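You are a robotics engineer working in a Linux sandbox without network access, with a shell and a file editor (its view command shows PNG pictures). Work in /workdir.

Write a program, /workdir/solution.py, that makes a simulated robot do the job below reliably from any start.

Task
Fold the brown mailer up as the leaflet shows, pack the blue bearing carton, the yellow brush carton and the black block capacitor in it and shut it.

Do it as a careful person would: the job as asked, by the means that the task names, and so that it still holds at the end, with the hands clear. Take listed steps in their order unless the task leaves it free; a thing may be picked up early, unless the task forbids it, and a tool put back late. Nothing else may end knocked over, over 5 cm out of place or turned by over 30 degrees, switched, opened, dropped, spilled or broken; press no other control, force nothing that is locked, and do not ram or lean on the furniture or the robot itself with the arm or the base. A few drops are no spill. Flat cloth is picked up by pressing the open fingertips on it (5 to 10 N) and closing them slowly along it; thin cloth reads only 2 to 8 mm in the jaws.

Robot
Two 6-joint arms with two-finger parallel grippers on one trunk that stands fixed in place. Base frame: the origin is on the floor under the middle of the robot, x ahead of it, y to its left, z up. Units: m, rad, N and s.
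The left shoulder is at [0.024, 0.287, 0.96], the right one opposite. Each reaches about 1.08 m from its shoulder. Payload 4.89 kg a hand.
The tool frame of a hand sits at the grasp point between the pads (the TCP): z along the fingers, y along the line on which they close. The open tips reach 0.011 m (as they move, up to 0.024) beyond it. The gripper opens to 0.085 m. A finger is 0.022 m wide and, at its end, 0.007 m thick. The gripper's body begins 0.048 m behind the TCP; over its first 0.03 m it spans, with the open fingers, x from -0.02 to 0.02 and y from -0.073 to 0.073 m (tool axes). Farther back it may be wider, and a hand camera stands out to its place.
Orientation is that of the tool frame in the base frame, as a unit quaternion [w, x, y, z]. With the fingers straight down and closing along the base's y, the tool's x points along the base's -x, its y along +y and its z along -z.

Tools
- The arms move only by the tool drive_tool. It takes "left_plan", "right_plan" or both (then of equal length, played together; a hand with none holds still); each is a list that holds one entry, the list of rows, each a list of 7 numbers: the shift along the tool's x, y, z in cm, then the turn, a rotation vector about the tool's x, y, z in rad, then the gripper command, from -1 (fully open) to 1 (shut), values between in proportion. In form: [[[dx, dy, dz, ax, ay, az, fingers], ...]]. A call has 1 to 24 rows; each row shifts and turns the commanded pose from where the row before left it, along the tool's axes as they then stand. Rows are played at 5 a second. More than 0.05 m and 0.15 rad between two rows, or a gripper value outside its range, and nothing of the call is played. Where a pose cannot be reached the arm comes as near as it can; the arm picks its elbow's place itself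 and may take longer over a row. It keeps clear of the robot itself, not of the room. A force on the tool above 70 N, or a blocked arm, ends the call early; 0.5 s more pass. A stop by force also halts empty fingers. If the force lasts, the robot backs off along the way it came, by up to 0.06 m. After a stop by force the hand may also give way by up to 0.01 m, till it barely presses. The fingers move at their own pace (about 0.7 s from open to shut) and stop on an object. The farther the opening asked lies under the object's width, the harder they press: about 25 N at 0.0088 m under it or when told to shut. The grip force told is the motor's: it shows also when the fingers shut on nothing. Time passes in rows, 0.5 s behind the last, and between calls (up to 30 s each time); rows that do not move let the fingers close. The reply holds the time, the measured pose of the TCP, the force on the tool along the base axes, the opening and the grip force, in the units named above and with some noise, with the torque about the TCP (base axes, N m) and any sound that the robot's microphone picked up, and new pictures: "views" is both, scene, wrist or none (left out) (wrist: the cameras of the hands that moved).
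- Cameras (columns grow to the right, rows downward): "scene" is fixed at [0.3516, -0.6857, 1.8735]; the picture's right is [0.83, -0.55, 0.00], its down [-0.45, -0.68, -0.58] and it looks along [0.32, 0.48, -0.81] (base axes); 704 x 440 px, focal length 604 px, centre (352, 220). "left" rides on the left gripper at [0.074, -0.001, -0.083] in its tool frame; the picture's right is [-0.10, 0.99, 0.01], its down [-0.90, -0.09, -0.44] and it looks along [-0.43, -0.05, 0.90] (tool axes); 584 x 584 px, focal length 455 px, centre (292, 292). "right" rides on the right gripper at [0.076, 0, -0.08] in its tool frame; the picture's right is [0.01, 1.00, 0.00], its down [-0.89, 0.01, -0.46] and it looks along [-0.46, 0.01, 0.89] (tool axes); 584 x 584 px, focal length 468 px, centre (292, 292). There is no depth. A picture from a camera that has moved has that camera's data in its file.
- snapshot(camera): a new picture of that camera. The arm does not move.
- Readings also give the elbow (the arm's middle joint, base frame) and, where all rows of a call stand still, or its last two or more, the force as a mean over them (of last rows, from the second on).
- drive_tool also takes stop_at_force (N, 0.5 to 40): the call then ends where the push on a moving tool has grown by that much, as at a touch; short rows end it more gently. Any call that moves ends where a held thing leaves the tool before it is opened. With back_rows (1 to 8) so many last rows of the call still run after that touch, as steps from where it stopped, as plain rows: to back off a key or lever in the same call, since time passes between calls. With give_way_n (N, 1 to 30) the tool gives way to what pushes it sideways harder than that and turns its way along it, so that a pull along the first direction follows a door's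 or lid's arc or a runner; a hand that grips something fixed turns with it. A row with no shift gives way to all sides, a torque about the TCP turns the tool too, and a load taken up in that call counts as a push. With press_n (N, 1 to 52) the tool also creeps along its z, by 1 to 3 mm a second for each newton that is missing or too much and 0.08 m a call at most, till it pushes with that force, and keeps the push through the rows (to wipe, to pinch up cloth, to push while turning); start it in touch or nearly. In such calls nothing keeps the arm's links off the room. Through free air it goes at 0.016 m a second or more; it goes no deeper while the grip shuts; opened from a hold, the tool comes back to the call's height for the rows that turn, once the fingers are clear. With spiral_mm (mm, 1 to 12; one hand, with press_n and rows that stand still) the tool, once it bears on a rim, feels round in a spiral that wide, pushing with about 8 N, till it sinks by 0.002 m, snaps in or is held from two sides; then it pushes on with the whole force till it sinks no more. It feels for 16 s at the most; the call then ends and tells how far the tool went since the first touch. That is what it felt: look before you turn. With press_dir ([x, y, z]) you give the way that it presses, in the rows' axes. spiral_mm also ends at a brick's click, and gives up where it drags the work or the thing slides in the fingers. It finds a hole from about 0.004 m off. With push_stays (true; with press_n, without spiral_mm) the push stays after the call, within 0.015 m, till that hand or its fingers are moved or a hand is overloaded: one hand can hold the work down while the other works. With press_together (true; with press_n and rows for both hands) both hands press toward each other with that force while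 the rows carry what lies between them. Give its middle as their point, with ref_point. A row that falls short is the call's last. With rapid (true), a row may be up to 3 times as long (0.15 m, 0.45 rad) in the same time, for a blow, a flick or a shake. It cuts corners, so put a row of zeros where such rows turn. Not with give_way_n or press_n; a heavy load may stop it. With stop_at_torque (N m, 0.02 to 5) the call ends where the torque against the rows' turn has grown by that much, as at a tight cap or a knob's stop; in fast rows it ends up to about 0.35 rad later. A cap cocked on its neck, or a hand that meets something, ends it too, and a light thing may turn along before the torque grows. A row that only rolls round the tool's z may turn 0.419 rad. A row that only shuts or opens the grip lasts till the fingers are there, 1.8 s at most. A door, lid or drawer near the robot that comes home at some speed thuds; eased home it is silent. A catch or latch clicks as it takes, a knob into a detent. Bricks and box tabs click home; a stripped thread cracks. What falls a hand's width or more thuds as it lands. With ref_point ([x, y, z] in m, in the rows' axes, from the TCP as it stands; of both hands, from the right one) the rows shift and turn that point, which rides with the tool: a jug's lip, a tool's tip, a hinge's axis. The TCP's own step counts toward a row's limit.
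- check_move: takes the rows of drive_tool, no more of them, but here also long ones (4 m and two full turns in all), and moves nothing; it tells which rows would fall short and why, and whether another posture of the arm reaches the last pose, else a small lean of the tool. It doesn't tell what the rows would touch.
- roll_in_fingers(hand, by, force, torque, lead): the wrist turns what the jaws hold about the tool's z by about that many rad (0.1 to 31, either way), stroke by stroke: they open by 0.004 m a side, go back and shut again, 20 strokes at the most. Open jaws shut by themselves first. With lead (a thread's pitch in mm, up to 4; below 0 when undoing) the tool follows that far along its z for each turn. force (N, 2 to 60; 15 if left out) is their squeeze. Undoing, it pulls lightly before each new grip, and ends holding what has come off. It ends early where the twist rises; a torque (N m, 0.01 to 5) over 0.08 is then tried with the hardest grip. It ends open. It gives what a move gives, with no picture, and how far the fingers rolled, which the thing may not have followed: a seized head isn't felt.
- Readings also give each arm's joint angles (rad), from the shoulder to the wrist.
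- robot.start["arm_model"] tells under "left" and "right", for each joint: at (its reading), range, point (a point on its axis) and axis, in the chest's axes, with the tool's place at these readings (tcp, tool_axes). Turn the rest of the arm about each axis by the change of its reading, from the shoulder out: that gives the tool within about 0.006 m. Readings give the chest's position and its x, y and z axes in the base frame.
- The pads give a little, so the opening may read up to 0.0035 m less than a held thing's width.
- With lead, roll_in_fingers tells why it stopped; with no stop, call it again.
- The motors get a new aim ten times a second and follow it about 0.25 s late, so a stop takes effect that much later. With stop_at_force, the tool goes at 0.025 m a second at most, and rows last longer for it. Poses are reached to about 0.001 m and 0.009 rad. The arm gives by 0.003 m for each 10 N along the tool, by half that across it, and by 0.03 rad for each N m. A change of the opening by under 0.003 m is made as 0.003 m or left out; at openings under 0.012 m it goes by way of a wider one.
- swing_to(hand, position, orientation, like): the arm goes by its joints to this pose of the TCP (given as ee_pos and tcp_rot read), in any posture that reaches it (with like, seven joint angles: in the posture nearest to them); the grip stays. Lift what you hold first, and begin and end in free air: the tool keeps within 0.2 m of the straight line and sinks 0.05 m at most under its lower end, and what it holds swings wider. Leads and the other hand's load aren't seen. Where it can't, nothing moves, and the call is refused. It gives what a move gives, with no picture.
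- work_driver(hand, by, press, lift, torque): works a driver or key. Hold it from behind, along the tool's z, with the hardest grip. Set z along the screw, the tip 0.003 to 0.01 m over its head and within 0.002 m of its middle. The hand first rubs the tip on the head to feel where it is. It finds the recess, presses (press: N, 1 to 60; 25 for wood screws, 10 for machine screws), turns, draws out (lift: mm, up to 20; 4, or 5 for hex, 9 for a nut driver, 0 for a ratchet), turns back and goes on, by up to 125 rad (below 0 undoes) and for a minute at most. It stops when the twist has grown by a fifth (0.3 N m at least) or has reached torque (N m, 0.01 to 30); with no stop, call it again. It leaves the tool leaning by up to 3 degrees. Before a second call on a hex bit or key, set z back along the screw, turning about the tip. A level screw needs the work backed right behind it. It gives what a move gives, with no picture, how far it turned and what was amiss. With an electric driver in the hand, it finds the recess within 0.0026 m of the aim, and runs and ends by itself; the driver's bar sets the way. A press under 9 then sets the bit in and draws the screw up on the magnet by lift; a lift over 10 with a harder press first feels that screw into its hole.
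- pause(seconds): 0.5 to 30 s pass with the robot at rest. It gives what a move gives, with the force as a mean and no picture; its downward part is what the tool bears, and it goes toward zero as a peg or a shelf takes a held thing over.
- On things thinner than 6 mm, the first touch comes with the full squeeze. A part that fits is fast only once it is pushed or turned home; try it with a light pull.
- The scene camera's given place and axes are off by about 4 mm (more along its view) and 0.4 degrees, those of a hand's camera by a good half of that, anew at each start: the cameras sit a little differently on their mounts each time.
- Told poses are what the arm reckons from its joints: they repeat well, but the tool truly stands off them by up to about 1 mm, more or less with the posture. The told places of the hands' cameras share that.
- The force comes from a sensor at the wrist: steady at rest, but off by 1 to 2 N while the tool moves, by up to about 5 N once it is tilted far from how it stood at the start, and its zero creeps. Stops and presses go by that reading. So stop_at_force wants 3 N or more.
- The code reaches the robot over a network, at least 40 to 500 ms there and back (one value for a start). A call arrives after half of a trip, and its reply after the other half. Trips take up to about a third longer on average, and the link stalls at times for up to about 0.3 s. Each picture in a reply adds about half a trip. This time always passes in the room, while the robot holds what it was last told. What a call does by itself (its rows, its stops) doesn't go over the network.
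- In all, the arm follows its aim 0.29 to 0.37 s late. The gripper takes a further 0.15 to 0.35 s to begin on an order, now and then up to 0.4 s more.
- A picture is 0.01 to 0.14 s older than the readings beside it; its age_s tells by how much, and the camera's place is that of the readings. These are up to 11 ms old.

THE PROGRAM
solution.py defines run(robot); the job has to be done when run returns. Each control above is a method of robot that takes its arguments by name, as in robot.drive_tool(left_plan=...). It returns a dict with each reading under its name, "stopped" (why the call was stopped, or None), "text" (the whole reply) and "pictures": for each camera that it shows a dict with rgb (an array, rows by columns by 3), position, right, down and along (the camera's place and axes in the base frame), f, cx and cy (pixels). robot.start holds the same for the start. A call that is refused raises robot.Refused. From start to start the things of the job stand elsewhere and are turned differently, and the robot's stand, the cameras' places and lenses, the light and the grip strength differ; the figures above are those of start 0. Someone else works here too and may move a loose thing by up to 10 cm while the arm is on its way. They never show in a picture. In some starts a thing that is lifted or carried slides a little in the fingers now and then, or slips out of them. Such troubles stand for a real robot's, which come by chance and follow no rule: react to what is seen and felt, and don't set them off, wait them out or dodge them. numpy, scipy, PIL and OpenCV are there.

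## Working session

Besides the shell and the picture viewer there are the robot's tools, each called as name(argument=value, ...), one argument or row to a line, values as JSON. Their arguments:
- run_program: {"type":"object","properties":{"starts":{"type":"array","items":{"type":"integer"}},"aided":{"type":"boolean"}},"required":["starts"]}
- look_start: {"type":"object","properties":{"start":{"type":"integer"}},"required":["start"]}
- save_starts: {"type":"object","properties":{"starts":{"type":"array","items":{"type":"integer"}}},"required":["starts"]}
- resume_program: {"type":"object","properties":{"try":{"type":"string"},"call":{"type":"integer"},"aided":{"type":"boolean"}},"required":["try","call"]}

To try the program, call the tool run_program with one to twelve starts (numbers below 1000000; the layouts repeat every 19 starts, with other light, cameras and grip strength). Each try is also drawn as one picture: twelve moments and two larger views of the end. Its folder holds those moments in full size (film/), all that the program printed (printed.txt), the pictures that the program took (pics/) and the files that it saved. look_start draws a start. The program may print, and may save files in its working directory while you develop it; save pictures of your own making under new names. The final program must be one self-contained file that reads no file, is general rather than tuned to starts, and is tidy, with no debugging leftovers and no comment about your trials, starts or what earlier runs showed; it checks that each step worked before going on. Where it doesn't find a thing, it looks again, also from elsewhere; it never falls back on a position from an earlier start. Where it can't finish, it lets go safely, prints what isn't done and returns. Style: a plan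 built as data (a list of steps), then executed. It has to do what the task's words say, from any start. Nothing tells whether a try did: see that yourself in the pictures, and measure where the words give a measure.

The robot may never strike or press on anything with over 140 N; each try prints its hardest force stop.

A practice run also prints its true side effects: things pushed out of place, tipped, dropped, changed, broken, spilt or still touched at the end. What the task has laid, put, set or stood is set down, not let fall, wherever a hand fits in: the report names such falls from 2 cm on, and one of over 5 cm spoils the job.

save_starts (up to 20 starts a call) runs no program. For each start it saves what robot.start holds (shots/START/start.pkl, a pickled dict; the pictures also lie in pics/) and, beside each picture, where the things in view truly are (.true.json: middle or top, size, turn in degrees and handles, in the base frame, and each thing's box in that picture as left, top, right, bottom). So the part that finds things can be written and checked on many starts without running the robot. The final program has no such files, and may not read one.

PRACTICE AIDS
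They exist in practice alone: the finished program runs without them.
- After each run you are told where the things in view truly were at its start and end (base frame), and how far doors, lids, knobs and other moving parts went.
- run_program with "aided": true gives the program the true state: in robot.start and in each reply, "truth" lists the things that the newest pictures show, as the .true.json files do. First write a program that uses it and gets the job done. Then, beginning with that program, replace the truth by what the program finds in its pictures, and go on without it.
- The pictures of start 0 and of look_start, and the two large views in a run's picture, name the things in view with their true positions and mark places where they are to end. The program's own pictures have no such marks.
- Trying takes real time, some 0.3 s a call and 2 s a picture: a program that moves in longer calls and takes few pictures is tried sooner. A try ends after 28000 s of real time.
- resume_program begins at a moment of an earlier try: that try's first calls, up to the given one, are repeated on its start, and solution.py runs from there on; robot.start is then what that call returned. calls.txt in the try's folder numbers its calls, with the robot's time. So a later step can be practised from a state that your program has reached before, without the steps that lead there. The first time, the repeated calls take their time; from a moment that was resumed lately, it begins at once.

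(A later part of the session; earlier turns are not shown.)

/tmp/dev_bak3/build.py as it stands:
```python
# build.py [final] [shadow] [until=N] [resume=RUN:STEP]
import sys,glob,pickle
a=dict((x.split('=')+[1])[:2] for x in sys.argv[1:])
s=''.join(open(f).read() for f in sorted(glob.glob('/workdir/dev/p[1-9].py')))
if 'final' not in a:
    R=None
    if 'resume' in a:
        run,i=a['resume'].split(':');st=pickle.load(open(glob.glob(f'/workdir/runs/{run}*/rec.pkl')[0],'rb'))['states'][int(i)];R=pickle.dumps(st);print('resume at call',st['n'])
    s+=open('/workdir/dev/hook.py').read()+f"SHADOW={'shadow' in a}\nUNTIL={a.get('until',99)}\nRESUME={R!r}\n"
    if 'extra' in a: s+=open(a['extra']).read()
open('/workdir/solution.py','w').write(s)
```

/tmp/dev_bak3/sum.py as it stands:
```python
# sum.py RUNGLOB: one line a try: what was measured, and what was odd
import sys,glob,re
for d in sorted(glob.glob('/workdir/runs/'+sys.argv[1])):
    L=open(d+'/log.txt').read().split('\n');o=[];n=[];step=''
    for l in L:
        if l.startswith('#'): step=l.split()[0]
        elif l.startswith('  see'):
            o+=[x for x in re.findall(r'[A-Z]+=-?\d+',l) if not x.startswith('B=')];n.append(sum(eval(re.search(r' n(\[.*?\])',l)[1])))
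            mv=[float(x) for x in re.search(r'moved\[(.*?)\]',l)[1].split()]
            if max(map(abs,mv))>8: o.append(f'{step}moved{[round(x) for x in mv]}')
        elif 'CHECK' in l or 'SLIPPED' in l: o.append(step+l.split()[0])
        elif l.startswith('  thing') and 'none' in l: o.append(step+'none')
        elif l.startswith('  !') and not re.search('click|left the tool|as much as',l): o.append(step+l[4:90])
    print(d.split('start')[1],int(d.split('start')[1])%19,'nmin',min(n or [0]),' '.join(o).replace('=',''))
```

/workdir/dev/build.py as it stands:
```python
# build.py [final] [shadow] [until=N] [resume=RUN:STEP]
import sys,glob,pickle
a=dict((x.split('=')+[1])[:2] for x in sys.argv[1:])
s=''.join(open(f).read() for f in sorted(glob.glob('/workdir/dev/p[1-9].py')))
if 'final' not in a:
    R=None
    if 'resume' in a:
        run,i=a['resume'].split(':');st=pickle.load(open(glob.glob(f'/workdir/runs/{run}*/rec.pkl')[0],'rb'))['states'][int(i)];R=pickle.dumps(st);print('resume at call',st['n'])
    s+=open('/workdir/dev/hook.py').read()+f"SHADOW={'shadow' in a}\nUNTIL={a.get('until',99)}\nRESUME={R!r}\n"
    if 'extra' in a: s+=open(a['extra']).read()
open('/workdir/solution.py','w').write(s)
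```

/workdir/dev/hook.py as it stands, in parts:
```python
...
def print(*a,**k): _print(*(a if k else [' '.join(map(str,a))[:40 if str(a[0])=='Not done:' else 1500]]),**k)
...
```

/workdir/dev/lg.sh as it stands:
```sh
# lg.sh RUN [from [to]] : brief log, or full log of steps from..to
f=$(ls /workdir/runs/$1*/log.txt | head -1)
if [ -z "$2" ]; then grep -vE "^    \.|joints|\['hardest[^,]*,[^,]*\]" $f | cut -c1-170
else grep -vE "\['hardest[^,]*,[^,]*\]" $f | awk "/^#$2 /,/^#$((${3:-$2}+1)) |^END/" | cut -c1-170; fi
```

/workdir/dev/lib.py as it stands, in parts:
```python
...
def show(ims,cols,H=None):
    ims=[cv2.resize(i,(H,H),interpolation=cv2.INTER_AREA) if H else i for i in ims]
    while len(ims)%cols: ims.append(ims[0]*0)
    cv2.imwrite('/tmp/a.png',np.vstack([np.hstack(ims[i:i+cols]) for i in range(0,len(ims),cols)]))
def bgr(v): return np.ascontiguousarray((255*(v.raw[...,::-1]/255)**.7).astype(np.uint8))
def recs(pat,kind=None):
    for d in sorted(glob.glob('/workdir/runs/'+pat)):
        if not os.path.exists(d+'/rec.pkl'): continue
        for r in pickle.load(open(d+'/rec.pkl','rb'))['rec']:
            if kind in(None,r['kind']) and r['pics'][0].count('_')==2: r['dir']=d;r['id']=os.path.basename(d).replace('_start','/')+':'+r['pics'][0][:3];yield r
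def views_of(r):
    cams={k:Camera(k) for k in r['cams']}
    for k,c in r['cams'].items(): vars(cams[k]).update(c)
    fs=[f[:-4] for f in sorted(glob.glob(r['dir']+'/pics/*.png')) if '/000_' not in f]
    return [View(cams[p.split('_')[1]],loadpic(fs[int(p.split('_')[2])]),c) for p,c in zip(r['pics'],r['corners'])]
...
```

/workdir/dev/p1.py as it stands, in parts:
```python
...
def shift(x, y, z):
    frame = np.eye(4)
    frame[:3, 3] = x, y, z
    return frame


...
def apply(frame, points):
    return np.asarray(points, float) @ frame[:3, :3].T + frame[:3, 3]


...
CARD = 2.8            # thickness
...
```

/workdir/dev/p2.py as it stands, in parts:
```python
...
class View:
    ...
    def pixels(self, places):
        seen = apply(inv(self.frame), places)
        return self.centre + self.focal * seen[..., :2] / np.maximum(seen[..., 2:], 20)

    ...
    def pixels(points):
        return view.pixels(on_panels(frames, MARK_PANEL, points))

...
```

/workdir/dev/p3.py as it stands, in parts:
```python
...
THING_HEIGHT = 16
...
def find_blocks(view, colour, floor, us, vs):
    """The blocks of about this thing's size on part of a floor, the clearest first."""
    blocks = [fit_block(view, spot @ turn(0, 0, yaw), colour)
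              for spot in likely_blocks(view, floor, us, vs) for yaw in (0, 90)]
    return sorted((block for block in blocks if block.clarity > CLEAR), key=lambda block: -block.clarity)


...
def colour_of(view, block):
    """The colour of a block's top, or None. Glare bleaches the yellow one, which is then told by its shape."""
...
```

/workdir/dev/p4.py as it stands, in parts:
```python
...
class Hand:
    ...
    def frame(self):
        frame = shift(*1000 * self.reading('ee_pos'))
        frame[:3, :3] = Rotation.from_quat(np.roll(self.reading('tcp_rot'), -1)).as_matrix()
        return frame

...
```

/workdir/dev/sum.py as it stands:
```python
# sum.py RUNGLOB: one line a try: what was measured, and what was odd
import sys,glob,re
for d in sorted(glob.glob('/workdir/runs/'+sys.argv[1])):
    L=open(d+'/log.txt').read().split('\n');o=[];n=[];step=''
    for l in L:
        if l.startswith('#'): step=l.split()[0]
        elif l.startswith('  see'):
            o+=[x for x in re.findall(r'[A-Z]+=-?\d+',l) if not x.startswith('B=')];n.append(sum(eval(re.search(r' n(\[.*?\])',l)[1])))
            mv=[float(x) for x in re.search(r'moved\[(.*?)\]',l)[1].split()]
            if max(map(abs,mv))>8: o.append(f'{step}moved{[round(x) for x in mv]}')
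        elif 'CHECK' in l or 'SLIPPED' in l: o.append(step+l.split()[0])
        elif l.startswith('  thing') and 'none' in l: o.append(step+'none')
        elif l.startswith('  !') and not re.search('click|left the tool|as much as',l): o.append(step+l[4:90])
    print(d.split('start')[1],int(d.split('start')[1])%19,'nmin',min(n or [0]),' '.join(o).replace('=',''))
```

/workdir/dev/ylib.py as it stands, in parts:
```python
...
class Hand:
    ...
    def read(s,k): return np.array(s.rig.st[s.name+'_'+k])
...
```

```bash
cd /workdir; python3 dev/build.py final; cp solution.py dev/final_076.py; mkdir -p /tmp/dev_bak6 && cp dev/p[1-5].py /tmp/dev_bak6/; python3 dev/sum.py '076*' | cut -c1-220; for r in runs/076*; do echo $r $(grep "in tray" $r/log.txt | tail -1); done; sh dev/lg.sh 076_start5022 24 | cut -c1-160 | sed 's/L\[.*R\[/R[/' | head -70
```

```text
5017 1 nmin 216 #4moved[9, 1, 0] LBE68 LFE84 RBE70 RFE84 RO46 RO88 LO44 LO88 F88 RW86 LW87 T28 T58 L94 T94 L94
5018 2 nmin 288 #4moved[19, -6, -3] LBE72 LFE86 RBE70 RFE87 RO50 RO88 LO38 LO90 F88 RW87 LW88 T27 T58 L87 T88 L93
5021 5 nmin 257 #4moved[11, -3, -2] LBE69 LFE84 RBE70 RFE92 RO50 RO88 LO46 LO88 F88 RW87 LW86 T27 T58 L96 T80 L94
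5022 6 nmin 266 LBE69 LFE84 RBE70 RFE84 RO46 RO88 LO38 LO88 F88 #24SLIPPED #24SLIPPED RW90 LW87 T27 T58 L90 T87 L90
5023 7 nmin 371 LBE72 LFE92 RBE70 RFE86 RO42 RO90 LO38 LO88 F90 RW90 LW87 T27 T58 L88 T87 L96
5024 8 nmin 380 #4moved[9, -18, 10] #4CHECK LBE74 LFE86 RBE69 RFE86 RO48 RO88 LO38 LO88 F88 RW87 LW88 T27 T57 L92 T84 L93
5027 11 nmin 215 #4moved[18, -15, -5] LBE68 LFE84 RBE72 RFE88 RO50 RO88 LO45 LO88 F88 RW87 LW87 T26 T56 L88 T88 L94
5028 12 nmin 184 #4moved[9, -4, -3] LBE69 LFE90 RBE72 RFE88 RO46 RO90 LO38 LO88 F88 RW90 LW87 T27 T58 L88 T88 L93
5029 13 nmin 394 #4moved[22, -2, -9] LBE72 LFE81 RBE70 RFE88 RO48 RO90 LO44 LO88 F88 RW90 LW88 T27 T58 L88 T87 L90
5031 15 nmin 209 #4moved[8, -8, -3] LBE72 LFE86 RBE72 RFE86 RO48 RO88 LO38 LO88 F88 RW88 LW88 T26 T57 L88 T88 L94
5033 17 nmin 203 #4moved[9, 0, 1] LBE70 LFE84 RBE72 RFE87 RO46 RO88 LO38 LO88 F88 #22CHECK RW88 LW87 T27 T57 L96 T80 L94
5034 18 nmin 243 LBE70 LFE87 RBE70 RFE93 RO46 RO88 LO39 LO88 F88 RW87 LW87 T27 T57 L96 T80 L94
runs/076_start5017 in tray True 1 [ 51.6 -50.1 -0.1]
runs/076_start5018 in tray True 1 [ 51.4 -50.7 0. ]
runs/076_start5021 in tray True 1 [ 52.4 -49.3 0.1]
runs/076_start5022 in tray True 1 [ 53.4 -49.1 -0.1]
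runs/076_start5023 in tray True 1 [ 52.6 -50.1 -0.6]
runs/076_start5024 in tray True 3 [ 50.4 -50.1 -1.4]
runs/076_start5027 in tray True 1 [ 51.1 -49.9 0.1]
runs/076_start5028 in tray True 1 [ 53.6 -48.6 0.4]
runs/076_start5029 in tray True 1 [ 52.4 -50.9 -0.4]
runs/076_start5031 in tray True 1 [-22.4 50.4 -60.2]
runs/076_start5033 in tray True 1 [ 51.4 -50.1 -0.4]
runs/076_start5034 in tray True 1 [ 51.9 -50.9 0.1]
#24 pack the blue bearing carton call 233 t 535.1
    . 234 R[ -10.2 -219. 220.2] F[-0.1 0.1 0.3] w84.7 g0
    . 235 R[ -79.8 -334.2 260.2] F[-0.1 1.1 -0.1] w84.7 g0
  thing 236_right_60 blue [142.6 -74.6   9.5] 44x43 c0.79
    . 237 R[ 63.5 -348.8 116.4] F[-0.4 0.4 0.6] w84.7 g0
  hover 44x44 c0.79 None
    . 239 R[ 63.4 -349. 108.3] F[-0.1 0.2 0.4] w58.0 g0
    . 240 R[ 63.4 -349. 41.2] F[-0.3 -0. 0.6] w58.0 g0
    . 241 R[ 63.6 -348.8 19.3] F[-0.2 0.1 0.5] w58.0 g0
    . 242 R[ 63.6 -348.8 17. ] F[-0.1 0.1 0.4] w44.1 g17
    . 243 R[ 63.6 -348.8 17. ] F[-0.3 0.3 1.2] w44.1 g17
  offset -2.0 244 None
    . 245 R[ 63.2 -348.8 42.4] F[-0.7 0. -0.5] w44.1 g17
    . 246 R[ -15. -179.1 45.6] F[-0.1 -0. 0.1] w39.1 g0
  ! 246 ['stopped in row 12 (right hand): the held thing left the tool; the commanded pose is now the measured one']
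  SLIPPED
    . 247 R[ -15. -179.1 45.5] F[-0.2 -0.1 0.1] w39.7 g0
    . 248 R[ -80. -336. 259.6] F[-0.3 1. 0. ] w85.3 g0
  thing 249_right_63 blue [65.2 74.   0. ] 44x44 c0.88
    . 250 R[ -14.7 -201.3 106.1] F[-0.1 0.2 0.2] w85.3 g0
  hover 44x44 c0.60 None
    . 252 R[ -14.3 -202.4 97.6] F[-0.4 0.9 0.1] w58.0 g0
    . 253 R[ -15.4 -201.8 31. ] F[-0.5 0.3 0.6] w58.0 g0
    . 254 R[ -14.8 -201.7 9.4] F[-0.1 0.4 0.9] w58.0 g0
    . 255 R[ -14.8 -201.6 6.8] F[0.1 0.3 0.9] w44.1 g17
    . 256 R[ -14.8 -201.6 6.8] F[0.1 0.2 0.7] w44.1 g17
  offset -1.0 257 None
    . 258 R[ -15.2 -201.9 31.2] F[-0. 0.3 -0.2] w38.3 g0
  ! 258 ['stopped in row 4 (right hand): the held thing left the tool; the commanded pose is now the measured one']
  SLIPPED
    . 259 R[ -15.2 -201.9 31.2] F[ 0.2 0. -0.1] w38.3 g0
    . 260 R[ -80.3 -336.1 259.8] F[-0.2 0.7 -0.2] w85.3 g0
  thing 261_right_66 blue [64.7 73.   0. ] 44x44 c0.87
    . 262 R[ -15.6 -202.9 106.3] F[-0.2 0.1 0.7] w85.3 g0
  hover 44x44 c0.59 None
    . 264 R[ -15.5 -202.8 97.9] F[0.1 0.6 0.1] w58.3 g0
    . 265 R[ -15.7 -201.7 30.2] F[-0. 0.1 0.9] w58.3 g0
    . 266 R[ -15.9 -201.8 9. ] F[-0.7 0. 0.4] w58.3 g0
    . 267 R[ -16. -201.8 6.4] F[-0.6 0.1 0.3] w44.1 g17
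    . 268 R[ -16. -201.8 6.4] F[-0.7 0.1 0.5] w44.1 g17
  offset 0.0 269 None
    . 270 R[ -16.1 -201.8 32. ] F[-0.3 0.7 -1.3] w44.1 g17
    . 271 R[ -15.8 -180.1 45.6] F[-0.4 -0.1 -0.4] w44.1 g16
  see 272 moved[ 0.2 -0.   0. ] n[293, 204] 1s B=60
    . 274 R[ -15. -179.9 45.5] F[-0.4 -0.1 -0.2] w44.1 g17
  offset 0.25 275 None
    . 276 R[ 1.9 -0.7 92.6] F[-0.4 0.1 -0.6] w44.1 g17
    . 277 R[ 1.4 -0.6 59.3] F[-0.4 0.1 0.1] w44.1 g17
    . 278 R[ 1.7 -0.4 24.1] F[-0.1 0.2 0.1] w44.1 g17
    . 279 R[ 1.4 -0.8 9.6] F[-0.2 0.2 1. ] w44.1 g17
  ! 279 ['stopped in row 9 (right hand): the force on the tool changed by as much as was asked; the commanded pose now l']
    . 280 R[ 1.4 -0.8 10.8] F[-0.1 0.1 0.9] w51.3 g0
    . 281 R[ 1.4 -0.8 10.8] F[-0.2 0.3 0.9] w51.3 g0
    . 282 R[ 1.5 0.4 104.1] F[-0.3 0.6 0.1] w51.3 g0
    . 283 R[ 24.7 0.1 129.8] F[-0.6 0.6 0.3] w85.3 g0
  in tray True 1 [ 53.4 -49.1  -0.1]
    . 285 R[ -10.5 -220.3 219.4] F[-0. 0.5 0.1] w85.3 g0
#25 take the tray by its front wall call 285 t 630.8
```

```bash
cd /workdir && sh dev/lg.sh 076_start5031 22 24 | cut -c1-130 | sed 's/L\[.*R\[/R[/' | awk '/offset/{n++} n%2==0 && n>0 {print} /in tray/{n=0}'; cat > dev/t_tray.py <<'EOF'
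exec(open('/workdir/dev/lib.py').read())
ims=[]
for a in sys.argv[1:]:
    run,back=a.split(':')
    for r in list(recs(run,'tray'))[-1 if int(back) else 0:]:
      for k in range(int(back),-1,-1):
        p=r['pics'][0].split('_');v=views_of({**r,'pics':[f'{p[0]}_{p[1]}_{int(p[2])-k}']})[0];im=bgr(v);c=r['step'].split()[2];floor=r['mailer'][0]@shift(0,0,CARD)
        for b in find_blocks(v,c,floor,(-28,28),(-78,78)):
            print(r['id'],k,c,apply(inv(floor),b.frame[:3,3]),b[1:3],round(b.clarity,2),colour_of(v,b))
            cv2.polylines(im,[np.int32(v.pixels(apply(b.frame,[(x*b.length/2,y*b.width/2,THING_HEIGHT) for x,y in((1,1),(1,-1),(-1,-1),(-1,1))])))],True,(0,0,255),1)
        ims.append(im)
show(ims,3,380)
EOF
OMP_NUM_THREADS=1 python3 dev/t_tray.py 076_start5031:0 076_start5024:2 | sed 's/np.float64//g'
```

```text
  offset -0.25 202 None
    . 203 R[ 1.3 -0.4 91.2] F[-0.3 -0.4 0.3] w29.9 g0
  ! 203 ['stopped in row 12 (right hand): the held thing left the tool; the commanded pose is now the measured one']
    . 204 R[ 1.6 -0.2 181. ] F[-0.2 -0.1 -0.3] w29.9 g0
    . 205 R[ 25.1 -0.1 129.9] F[-0.2 -0.2 0.5] w84.8 g0
  in tray True 1 [-22.4]
  offset -1.5 224 None
    . 225 R[ 2.9 -0. 93.1] F[ 0.2 -0.1 -0.3] w33.2 g18
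    . 226 R[ 3.4 46.3 63.7] F[ 0.6 -0.6 -0.1] w33.2 g19
    . 227 R[ 3.1 48.6 30.3] F[ 0. -0.4 -0.3] w33.2 g19
    . 228 R[ 3.6 49. 15.9] F[-0. -0.7 0.9] w33.2 g19
  ! 228 ['stopped in row 9 (right hand): the force on the tool changed by as much as was asked; the commanded pose now l']
    . 229 R[ 3.6 48.7 16.7] F[ 0.1 -1. 0.3] w40.5 g0
    . 230 R[ 3.6 48.7 16.7] F[-0. -1. 0.5] w40.5 g0
    . 231 R[ 3.2 0.3 105.2] F[-0.3 -0.2 -0.4] w40.5 g0
    . 232 R[ 24.1 -0.1 129.8] F[-0.1 -0.2 -0.1] w84.8 g0
  in tray True 1 [-22.4  50.4]
  offset 0.0 251 None
    . 252 R[ 2. -0.4 92.1] F[ 0.2 -0.3 -0.5] w44.0 g18
    . 253 R[ 2.1 -52.7 64.5] F[-0.1 0.5 -0.2] w44.0 g18
    . 254 R[ 2.2 -54.8 33.4] F[-1.2 0.3 3. ] w44.0 g18
    . 255 R[ 2.2 -54.7 33.4] F[-0. 0.5 1.1] w44.0 g18
  ! 255 ['stopped in row 3 (right hand): the force on the tool changed by as much as was asked; the commanded pose now l']
    . 256 R[ 2.2 -54.2 34.5] F[-0.5 0.6 0.1] w51.2 g0
    . 257 R[ 2.2 -54.2 34.6] F[-0.4 0.6 0. ] w51.2 g0
    . 258 R[ 2.7 0. 105. ] F[ 0. -0.3 0.2] w51.2 g0
    . 259 R[ 25.4 -0.7 129.8] F[-0.3 -0.4 0.3] w85.2 g0
  in tray True 1 [-22.4  50.4 -60.2]
076/5031:206 0 yellow [  3.12 -22.37   0.  ] ((54.0), (35.5)) 0.68 yellow
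076/5031:233 0 black [  3.9  -22.69   0.  ] ((52.0), (35.0)) 0.71 yellow
076/5031:233 0 black [ 2.13 50.38  0.  ] ((48.5), (34.0)) 0.7 black
076/5031:260 0 blue [  4.26 -60.22   0.  ] ((47.0), (45.0)) 0.43 blue
076/5031:260 0 blue [  4.26 -60.22   0.  ] ((45.0), (47.0)) 0.43 blue
076/5031:260 0 blue [  3.88 -26.12   0.  ] ((50.5), (43.0)) 0.34 yellow
076/5031:260 0 blue [  3.88 -26.12   0.  ] ((43.0), (50.5)) 0.34 yellow
076/5024:278 1 blue [13.12 52.14  0.  ] ((39.0), (38.0)) 0.38 yellow
076/5024:278 1 blue [13.12 52.14  0.  ] ((38.0), (39.0)) 0.38 yellow
076/5024:278 0 blue [ 3.13 -1.37  0.  ] ((43.5), (44.5)) 0.52 blue
076/5024:278 0 blue [ 3.13 -1.37  0.  ] ((44.5), (43.5)) 0.52 blue
076/5024:278 0 blue [12.37 52.62  0.  ] ((40.0), (38.5)) 0.48 yellow
076/5024:278 0 blue [12.37 52.62  0.  ] ((38.5), (40.0)) 0.48 yellow
076/5024:278 0 blue [  8.63 -60.12   0.  ] ((48.0), (46.0)) 0.33 None
076/5024:278 0 blue [  8.63 -60.12   0.  ] ((46.0), (48.0)) 0.33 None
```

View /tmp/a.png

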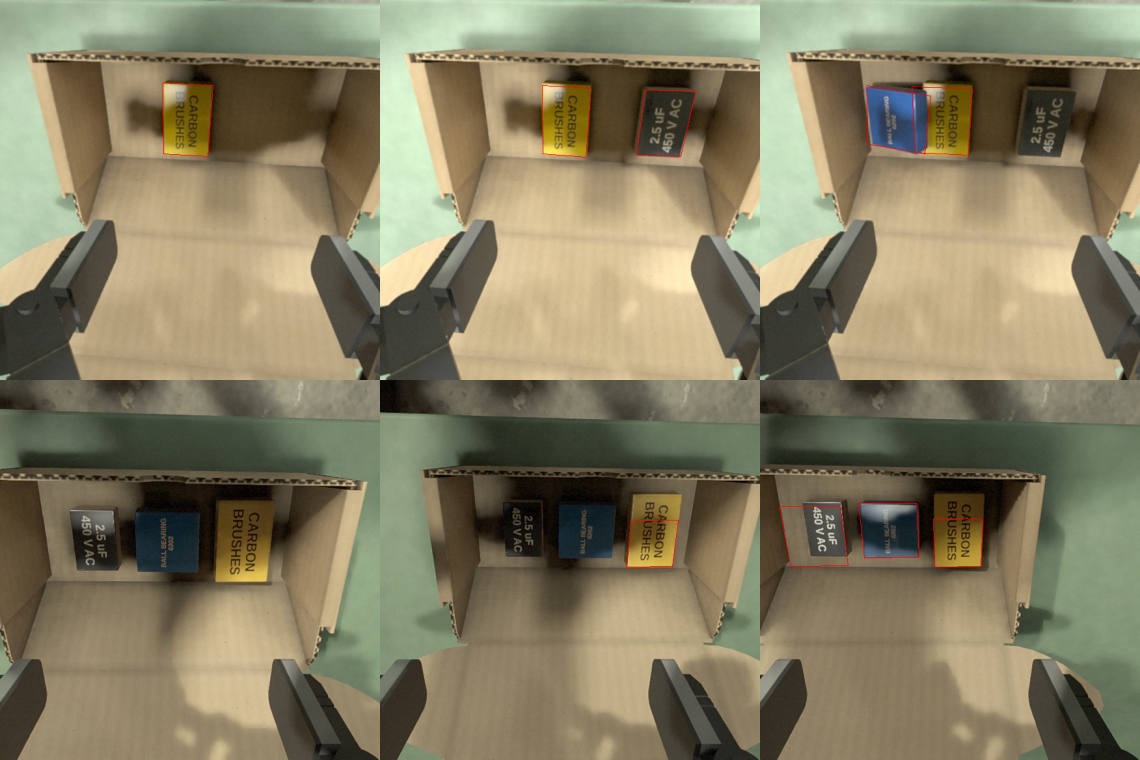

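```bash
cd /workdir; cat > /tmp/f.py <<'EOF'
exec(open('/workdir/dev/lib.py').read())
CLEAR=.05
order=['yellow','black','blue'];T={c:[] for c in order};Fa={c:[] for c in order}
for r in recs('0[67]*','tray'):
    v=views_of(r)[0];c0=r['step'].split()[2];floor=r['mailer'][0]@shift(0,0,CARD)
    for c in order[order.index(c0):order.index(c0)+2]:
        bs=[b.clarity for b in find_blocks(v,c,floor,(-28,28),(-78,78)) if colour_of(v,b)==c]
        (T if c==c0 else Fa)[c].append(max(bs+[0]))
for c in order: print(c,'true lowest',np.sort(T[c])[:7],'false highest',np.sort(Fa[c])[-7:],len(T[c]))
EOF
OMP_NUM_THREADS=1 timeout 560 python3 /tmp/f.py 2>&1 | tail
```

```text
yellow true lowest [0.   0.44 0.48 0.48 0.52 0.53 0.54] false highest [] 24
black true lowest [0.   0.46 0.49 0.51 0.51 0.51 0.52] false highest [0.   0.   0.   0.05 0.06 0.09 0.21] 24
blue true lowest [0.   0.36 0.37 0.42 0.42 0.43 0.49] false highest [0 0 0 0 0 0 0] 24
```

```bash
cd /workdir && cat > /tmp/f.py <<'EOF'
exec(open('/workdir/dev/lib.py').read())
CLEAR=.05
r=list(recs('076_start5024','tray'))[-1]
for k in(2,1):
    p=r['pics'][0].split('_');v=views_of({**r,'pics':[f'{p[0]}_{p[1]}_{int(p[2])-k}']})[0];floor=r['mailer'][0]@shift(0,0,CARD)
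    print([(apply(inv(floor),b.frame[:3,3])[:2].round().tolist(),float(round(b.clarity,2)),colour_of(v,b)) for b in find_blocks(v,'blue',floor,(-28,28),(-78,78))][::2])
EOF
OMP_NUM_THREADS=1 python3 /tmp/f.py; grep -n "def grip" -A 16 dev/model.py | cut -c1-220 | head -30
```

```text
[([12.0, 52.0], 0.29, 'yellow'), ([3.0, -1.0], 0.26, 'blue'), ([8.0, -60.0], 0.25, None), ([-34.0, 88.0], 0.07, 'black'), ([-1.0, -3.0], 0.06, 'black'), ([-29.0, -51.0], 0.06, None), ([-20.0, -59.0], 0.06, None)]
[([13.0, 52.0], 0.38, 'yellow'), ([3.0, -2.0], 0.24, 'blue'), ([9.0, -63.0], 0.17, None), ([-20.0, -88.0], 0.15, 'black'), ([-19.0, 50.0], 0.07, 'yellow'), ([8.0, -20.0], 0.05, 'black'), ([15.0, 49.0], 0.05, None)]
34:def gripper(w):
35-    "surface points in the TCP frame"
36-    w=round(w)
37-    if w in _G: return _G[w]
38-    rc=reach(w);h=w/2;out=[]
39-    def line(a,b,xs,st=3):
40-        for p in np.linspace(a,b,int(np.linalg.norm(np.subtract(a,b))/st)+2):
41-            for x in np.linspace(-xs,xs,7):
42-                for s in(-1,1): out.append((x,s*p[0],p[1]))
43-    line((h,rc),(h+4.3,rc),10.4,2);line((h,rc),(h,rc-37),10.4);line((h+4.3,rc),(h+13,rc-8),10.4);line((h+13,rc-8),(h+13,rc-37),10.4)
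44-    line((h+13,rc-37),(h+32,rc-48),14);line((h,rc-37),(h+1,rc-50),14);line((h+1,rc-50),(5,-48),19.5,5)
45-    kn=(62+w*.13,-62+w*.05);line((h+32,rc-48),kn,14,5);line(kn,(kn[0],kn[1]-18),14,5);line((kn[0],kn[1]-18),(40,-85),14,6)
46-    for z in range(-71,-250,-10):
47-        for a in np.arange(0,6.28,.25): out.append((40*np.cos(a),40*np.sin(a),z))
48-    for x0,x1,y,z0,z1 in((-55,-35,20,-66,-106),(60,90,18,-68,-100)):
49-        for x in np.linspace(x0,x1,4):
50-            for yy in np.linspace(-y,y,5):
```

```bash
cd /workdir && ls && wc -l dev/p*.py solution.py && cmp solution.py dev/final_076.py && echo same
```

```text
dev
pics
runs
shots
solution.py
start0
Run 058 probe: fan = cylinder R~235 zc 1406; layout 9 corner (68,-457), rim normal (.6,.8) => 38 mm from axis; layout 3 rim face 54 mm from axis, normal (.57,.82) => try passing at j1=-35.
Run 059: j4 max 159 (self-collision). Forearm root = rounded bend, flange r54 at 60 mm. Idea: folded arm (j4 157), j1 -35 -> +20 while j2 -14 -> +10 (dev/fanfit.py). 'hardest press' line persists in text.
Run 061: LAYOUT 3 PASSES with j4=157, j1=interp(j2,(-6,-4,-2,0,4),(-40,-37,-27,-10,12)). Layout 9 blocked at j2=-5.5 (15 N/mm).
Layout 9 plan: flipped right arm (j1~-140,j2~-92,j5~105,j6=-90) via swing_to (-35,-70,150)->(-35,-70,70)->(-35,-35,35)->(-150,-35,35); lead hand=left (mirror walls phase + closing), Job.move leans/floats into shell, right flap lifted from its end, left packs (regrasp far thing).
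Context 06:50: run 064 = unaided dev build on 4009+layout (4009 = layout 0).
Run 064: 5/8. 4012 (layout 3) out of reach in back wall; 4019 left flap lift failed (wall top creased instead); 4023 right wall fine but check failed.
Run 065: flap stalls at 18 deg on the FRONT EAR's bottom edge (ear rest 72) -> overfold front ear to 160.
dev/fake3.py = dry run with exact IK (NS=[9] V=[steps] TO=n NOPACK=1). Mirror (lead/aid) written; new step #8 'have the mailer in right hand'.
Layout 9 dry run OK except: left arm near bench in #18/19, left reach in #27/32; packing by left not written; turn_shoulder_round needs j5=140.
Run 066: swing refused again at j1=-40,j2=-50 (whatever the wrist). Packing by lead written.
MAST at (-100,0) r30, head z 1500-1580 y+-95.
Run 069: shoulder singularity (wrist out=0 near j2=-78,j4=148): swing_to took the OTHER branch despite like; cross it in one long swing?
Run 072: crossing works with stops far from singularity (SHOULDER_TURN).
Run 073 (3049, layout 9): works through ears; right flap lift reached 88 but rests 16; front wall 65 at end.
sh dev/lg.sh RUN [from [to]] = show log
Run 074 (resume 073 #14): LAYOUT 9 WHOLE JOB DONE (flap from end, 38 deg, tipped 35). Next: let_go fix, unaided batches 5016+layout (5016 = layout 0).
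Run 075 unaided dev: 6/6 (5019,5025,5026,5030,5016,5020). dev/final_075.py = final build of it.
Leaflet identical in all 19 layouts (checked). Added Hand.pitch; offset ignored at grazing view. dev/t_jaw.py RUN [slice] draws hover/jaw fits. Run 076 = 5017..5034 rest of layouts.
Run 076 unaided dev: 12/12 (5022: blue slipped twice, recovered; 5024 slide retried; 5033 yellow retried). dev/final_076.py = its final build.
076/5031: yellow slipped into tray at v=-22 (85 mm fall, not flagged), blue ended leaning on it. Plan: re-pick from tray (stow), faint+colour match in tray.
   164 dev/p1.py
   232 dev/p2.py
   166 dev/p3.py
   277 dev/p4.py
   797 dev/p5.py
    17 dev/pan.py
  1636 solution.py
  3289 total
same
```

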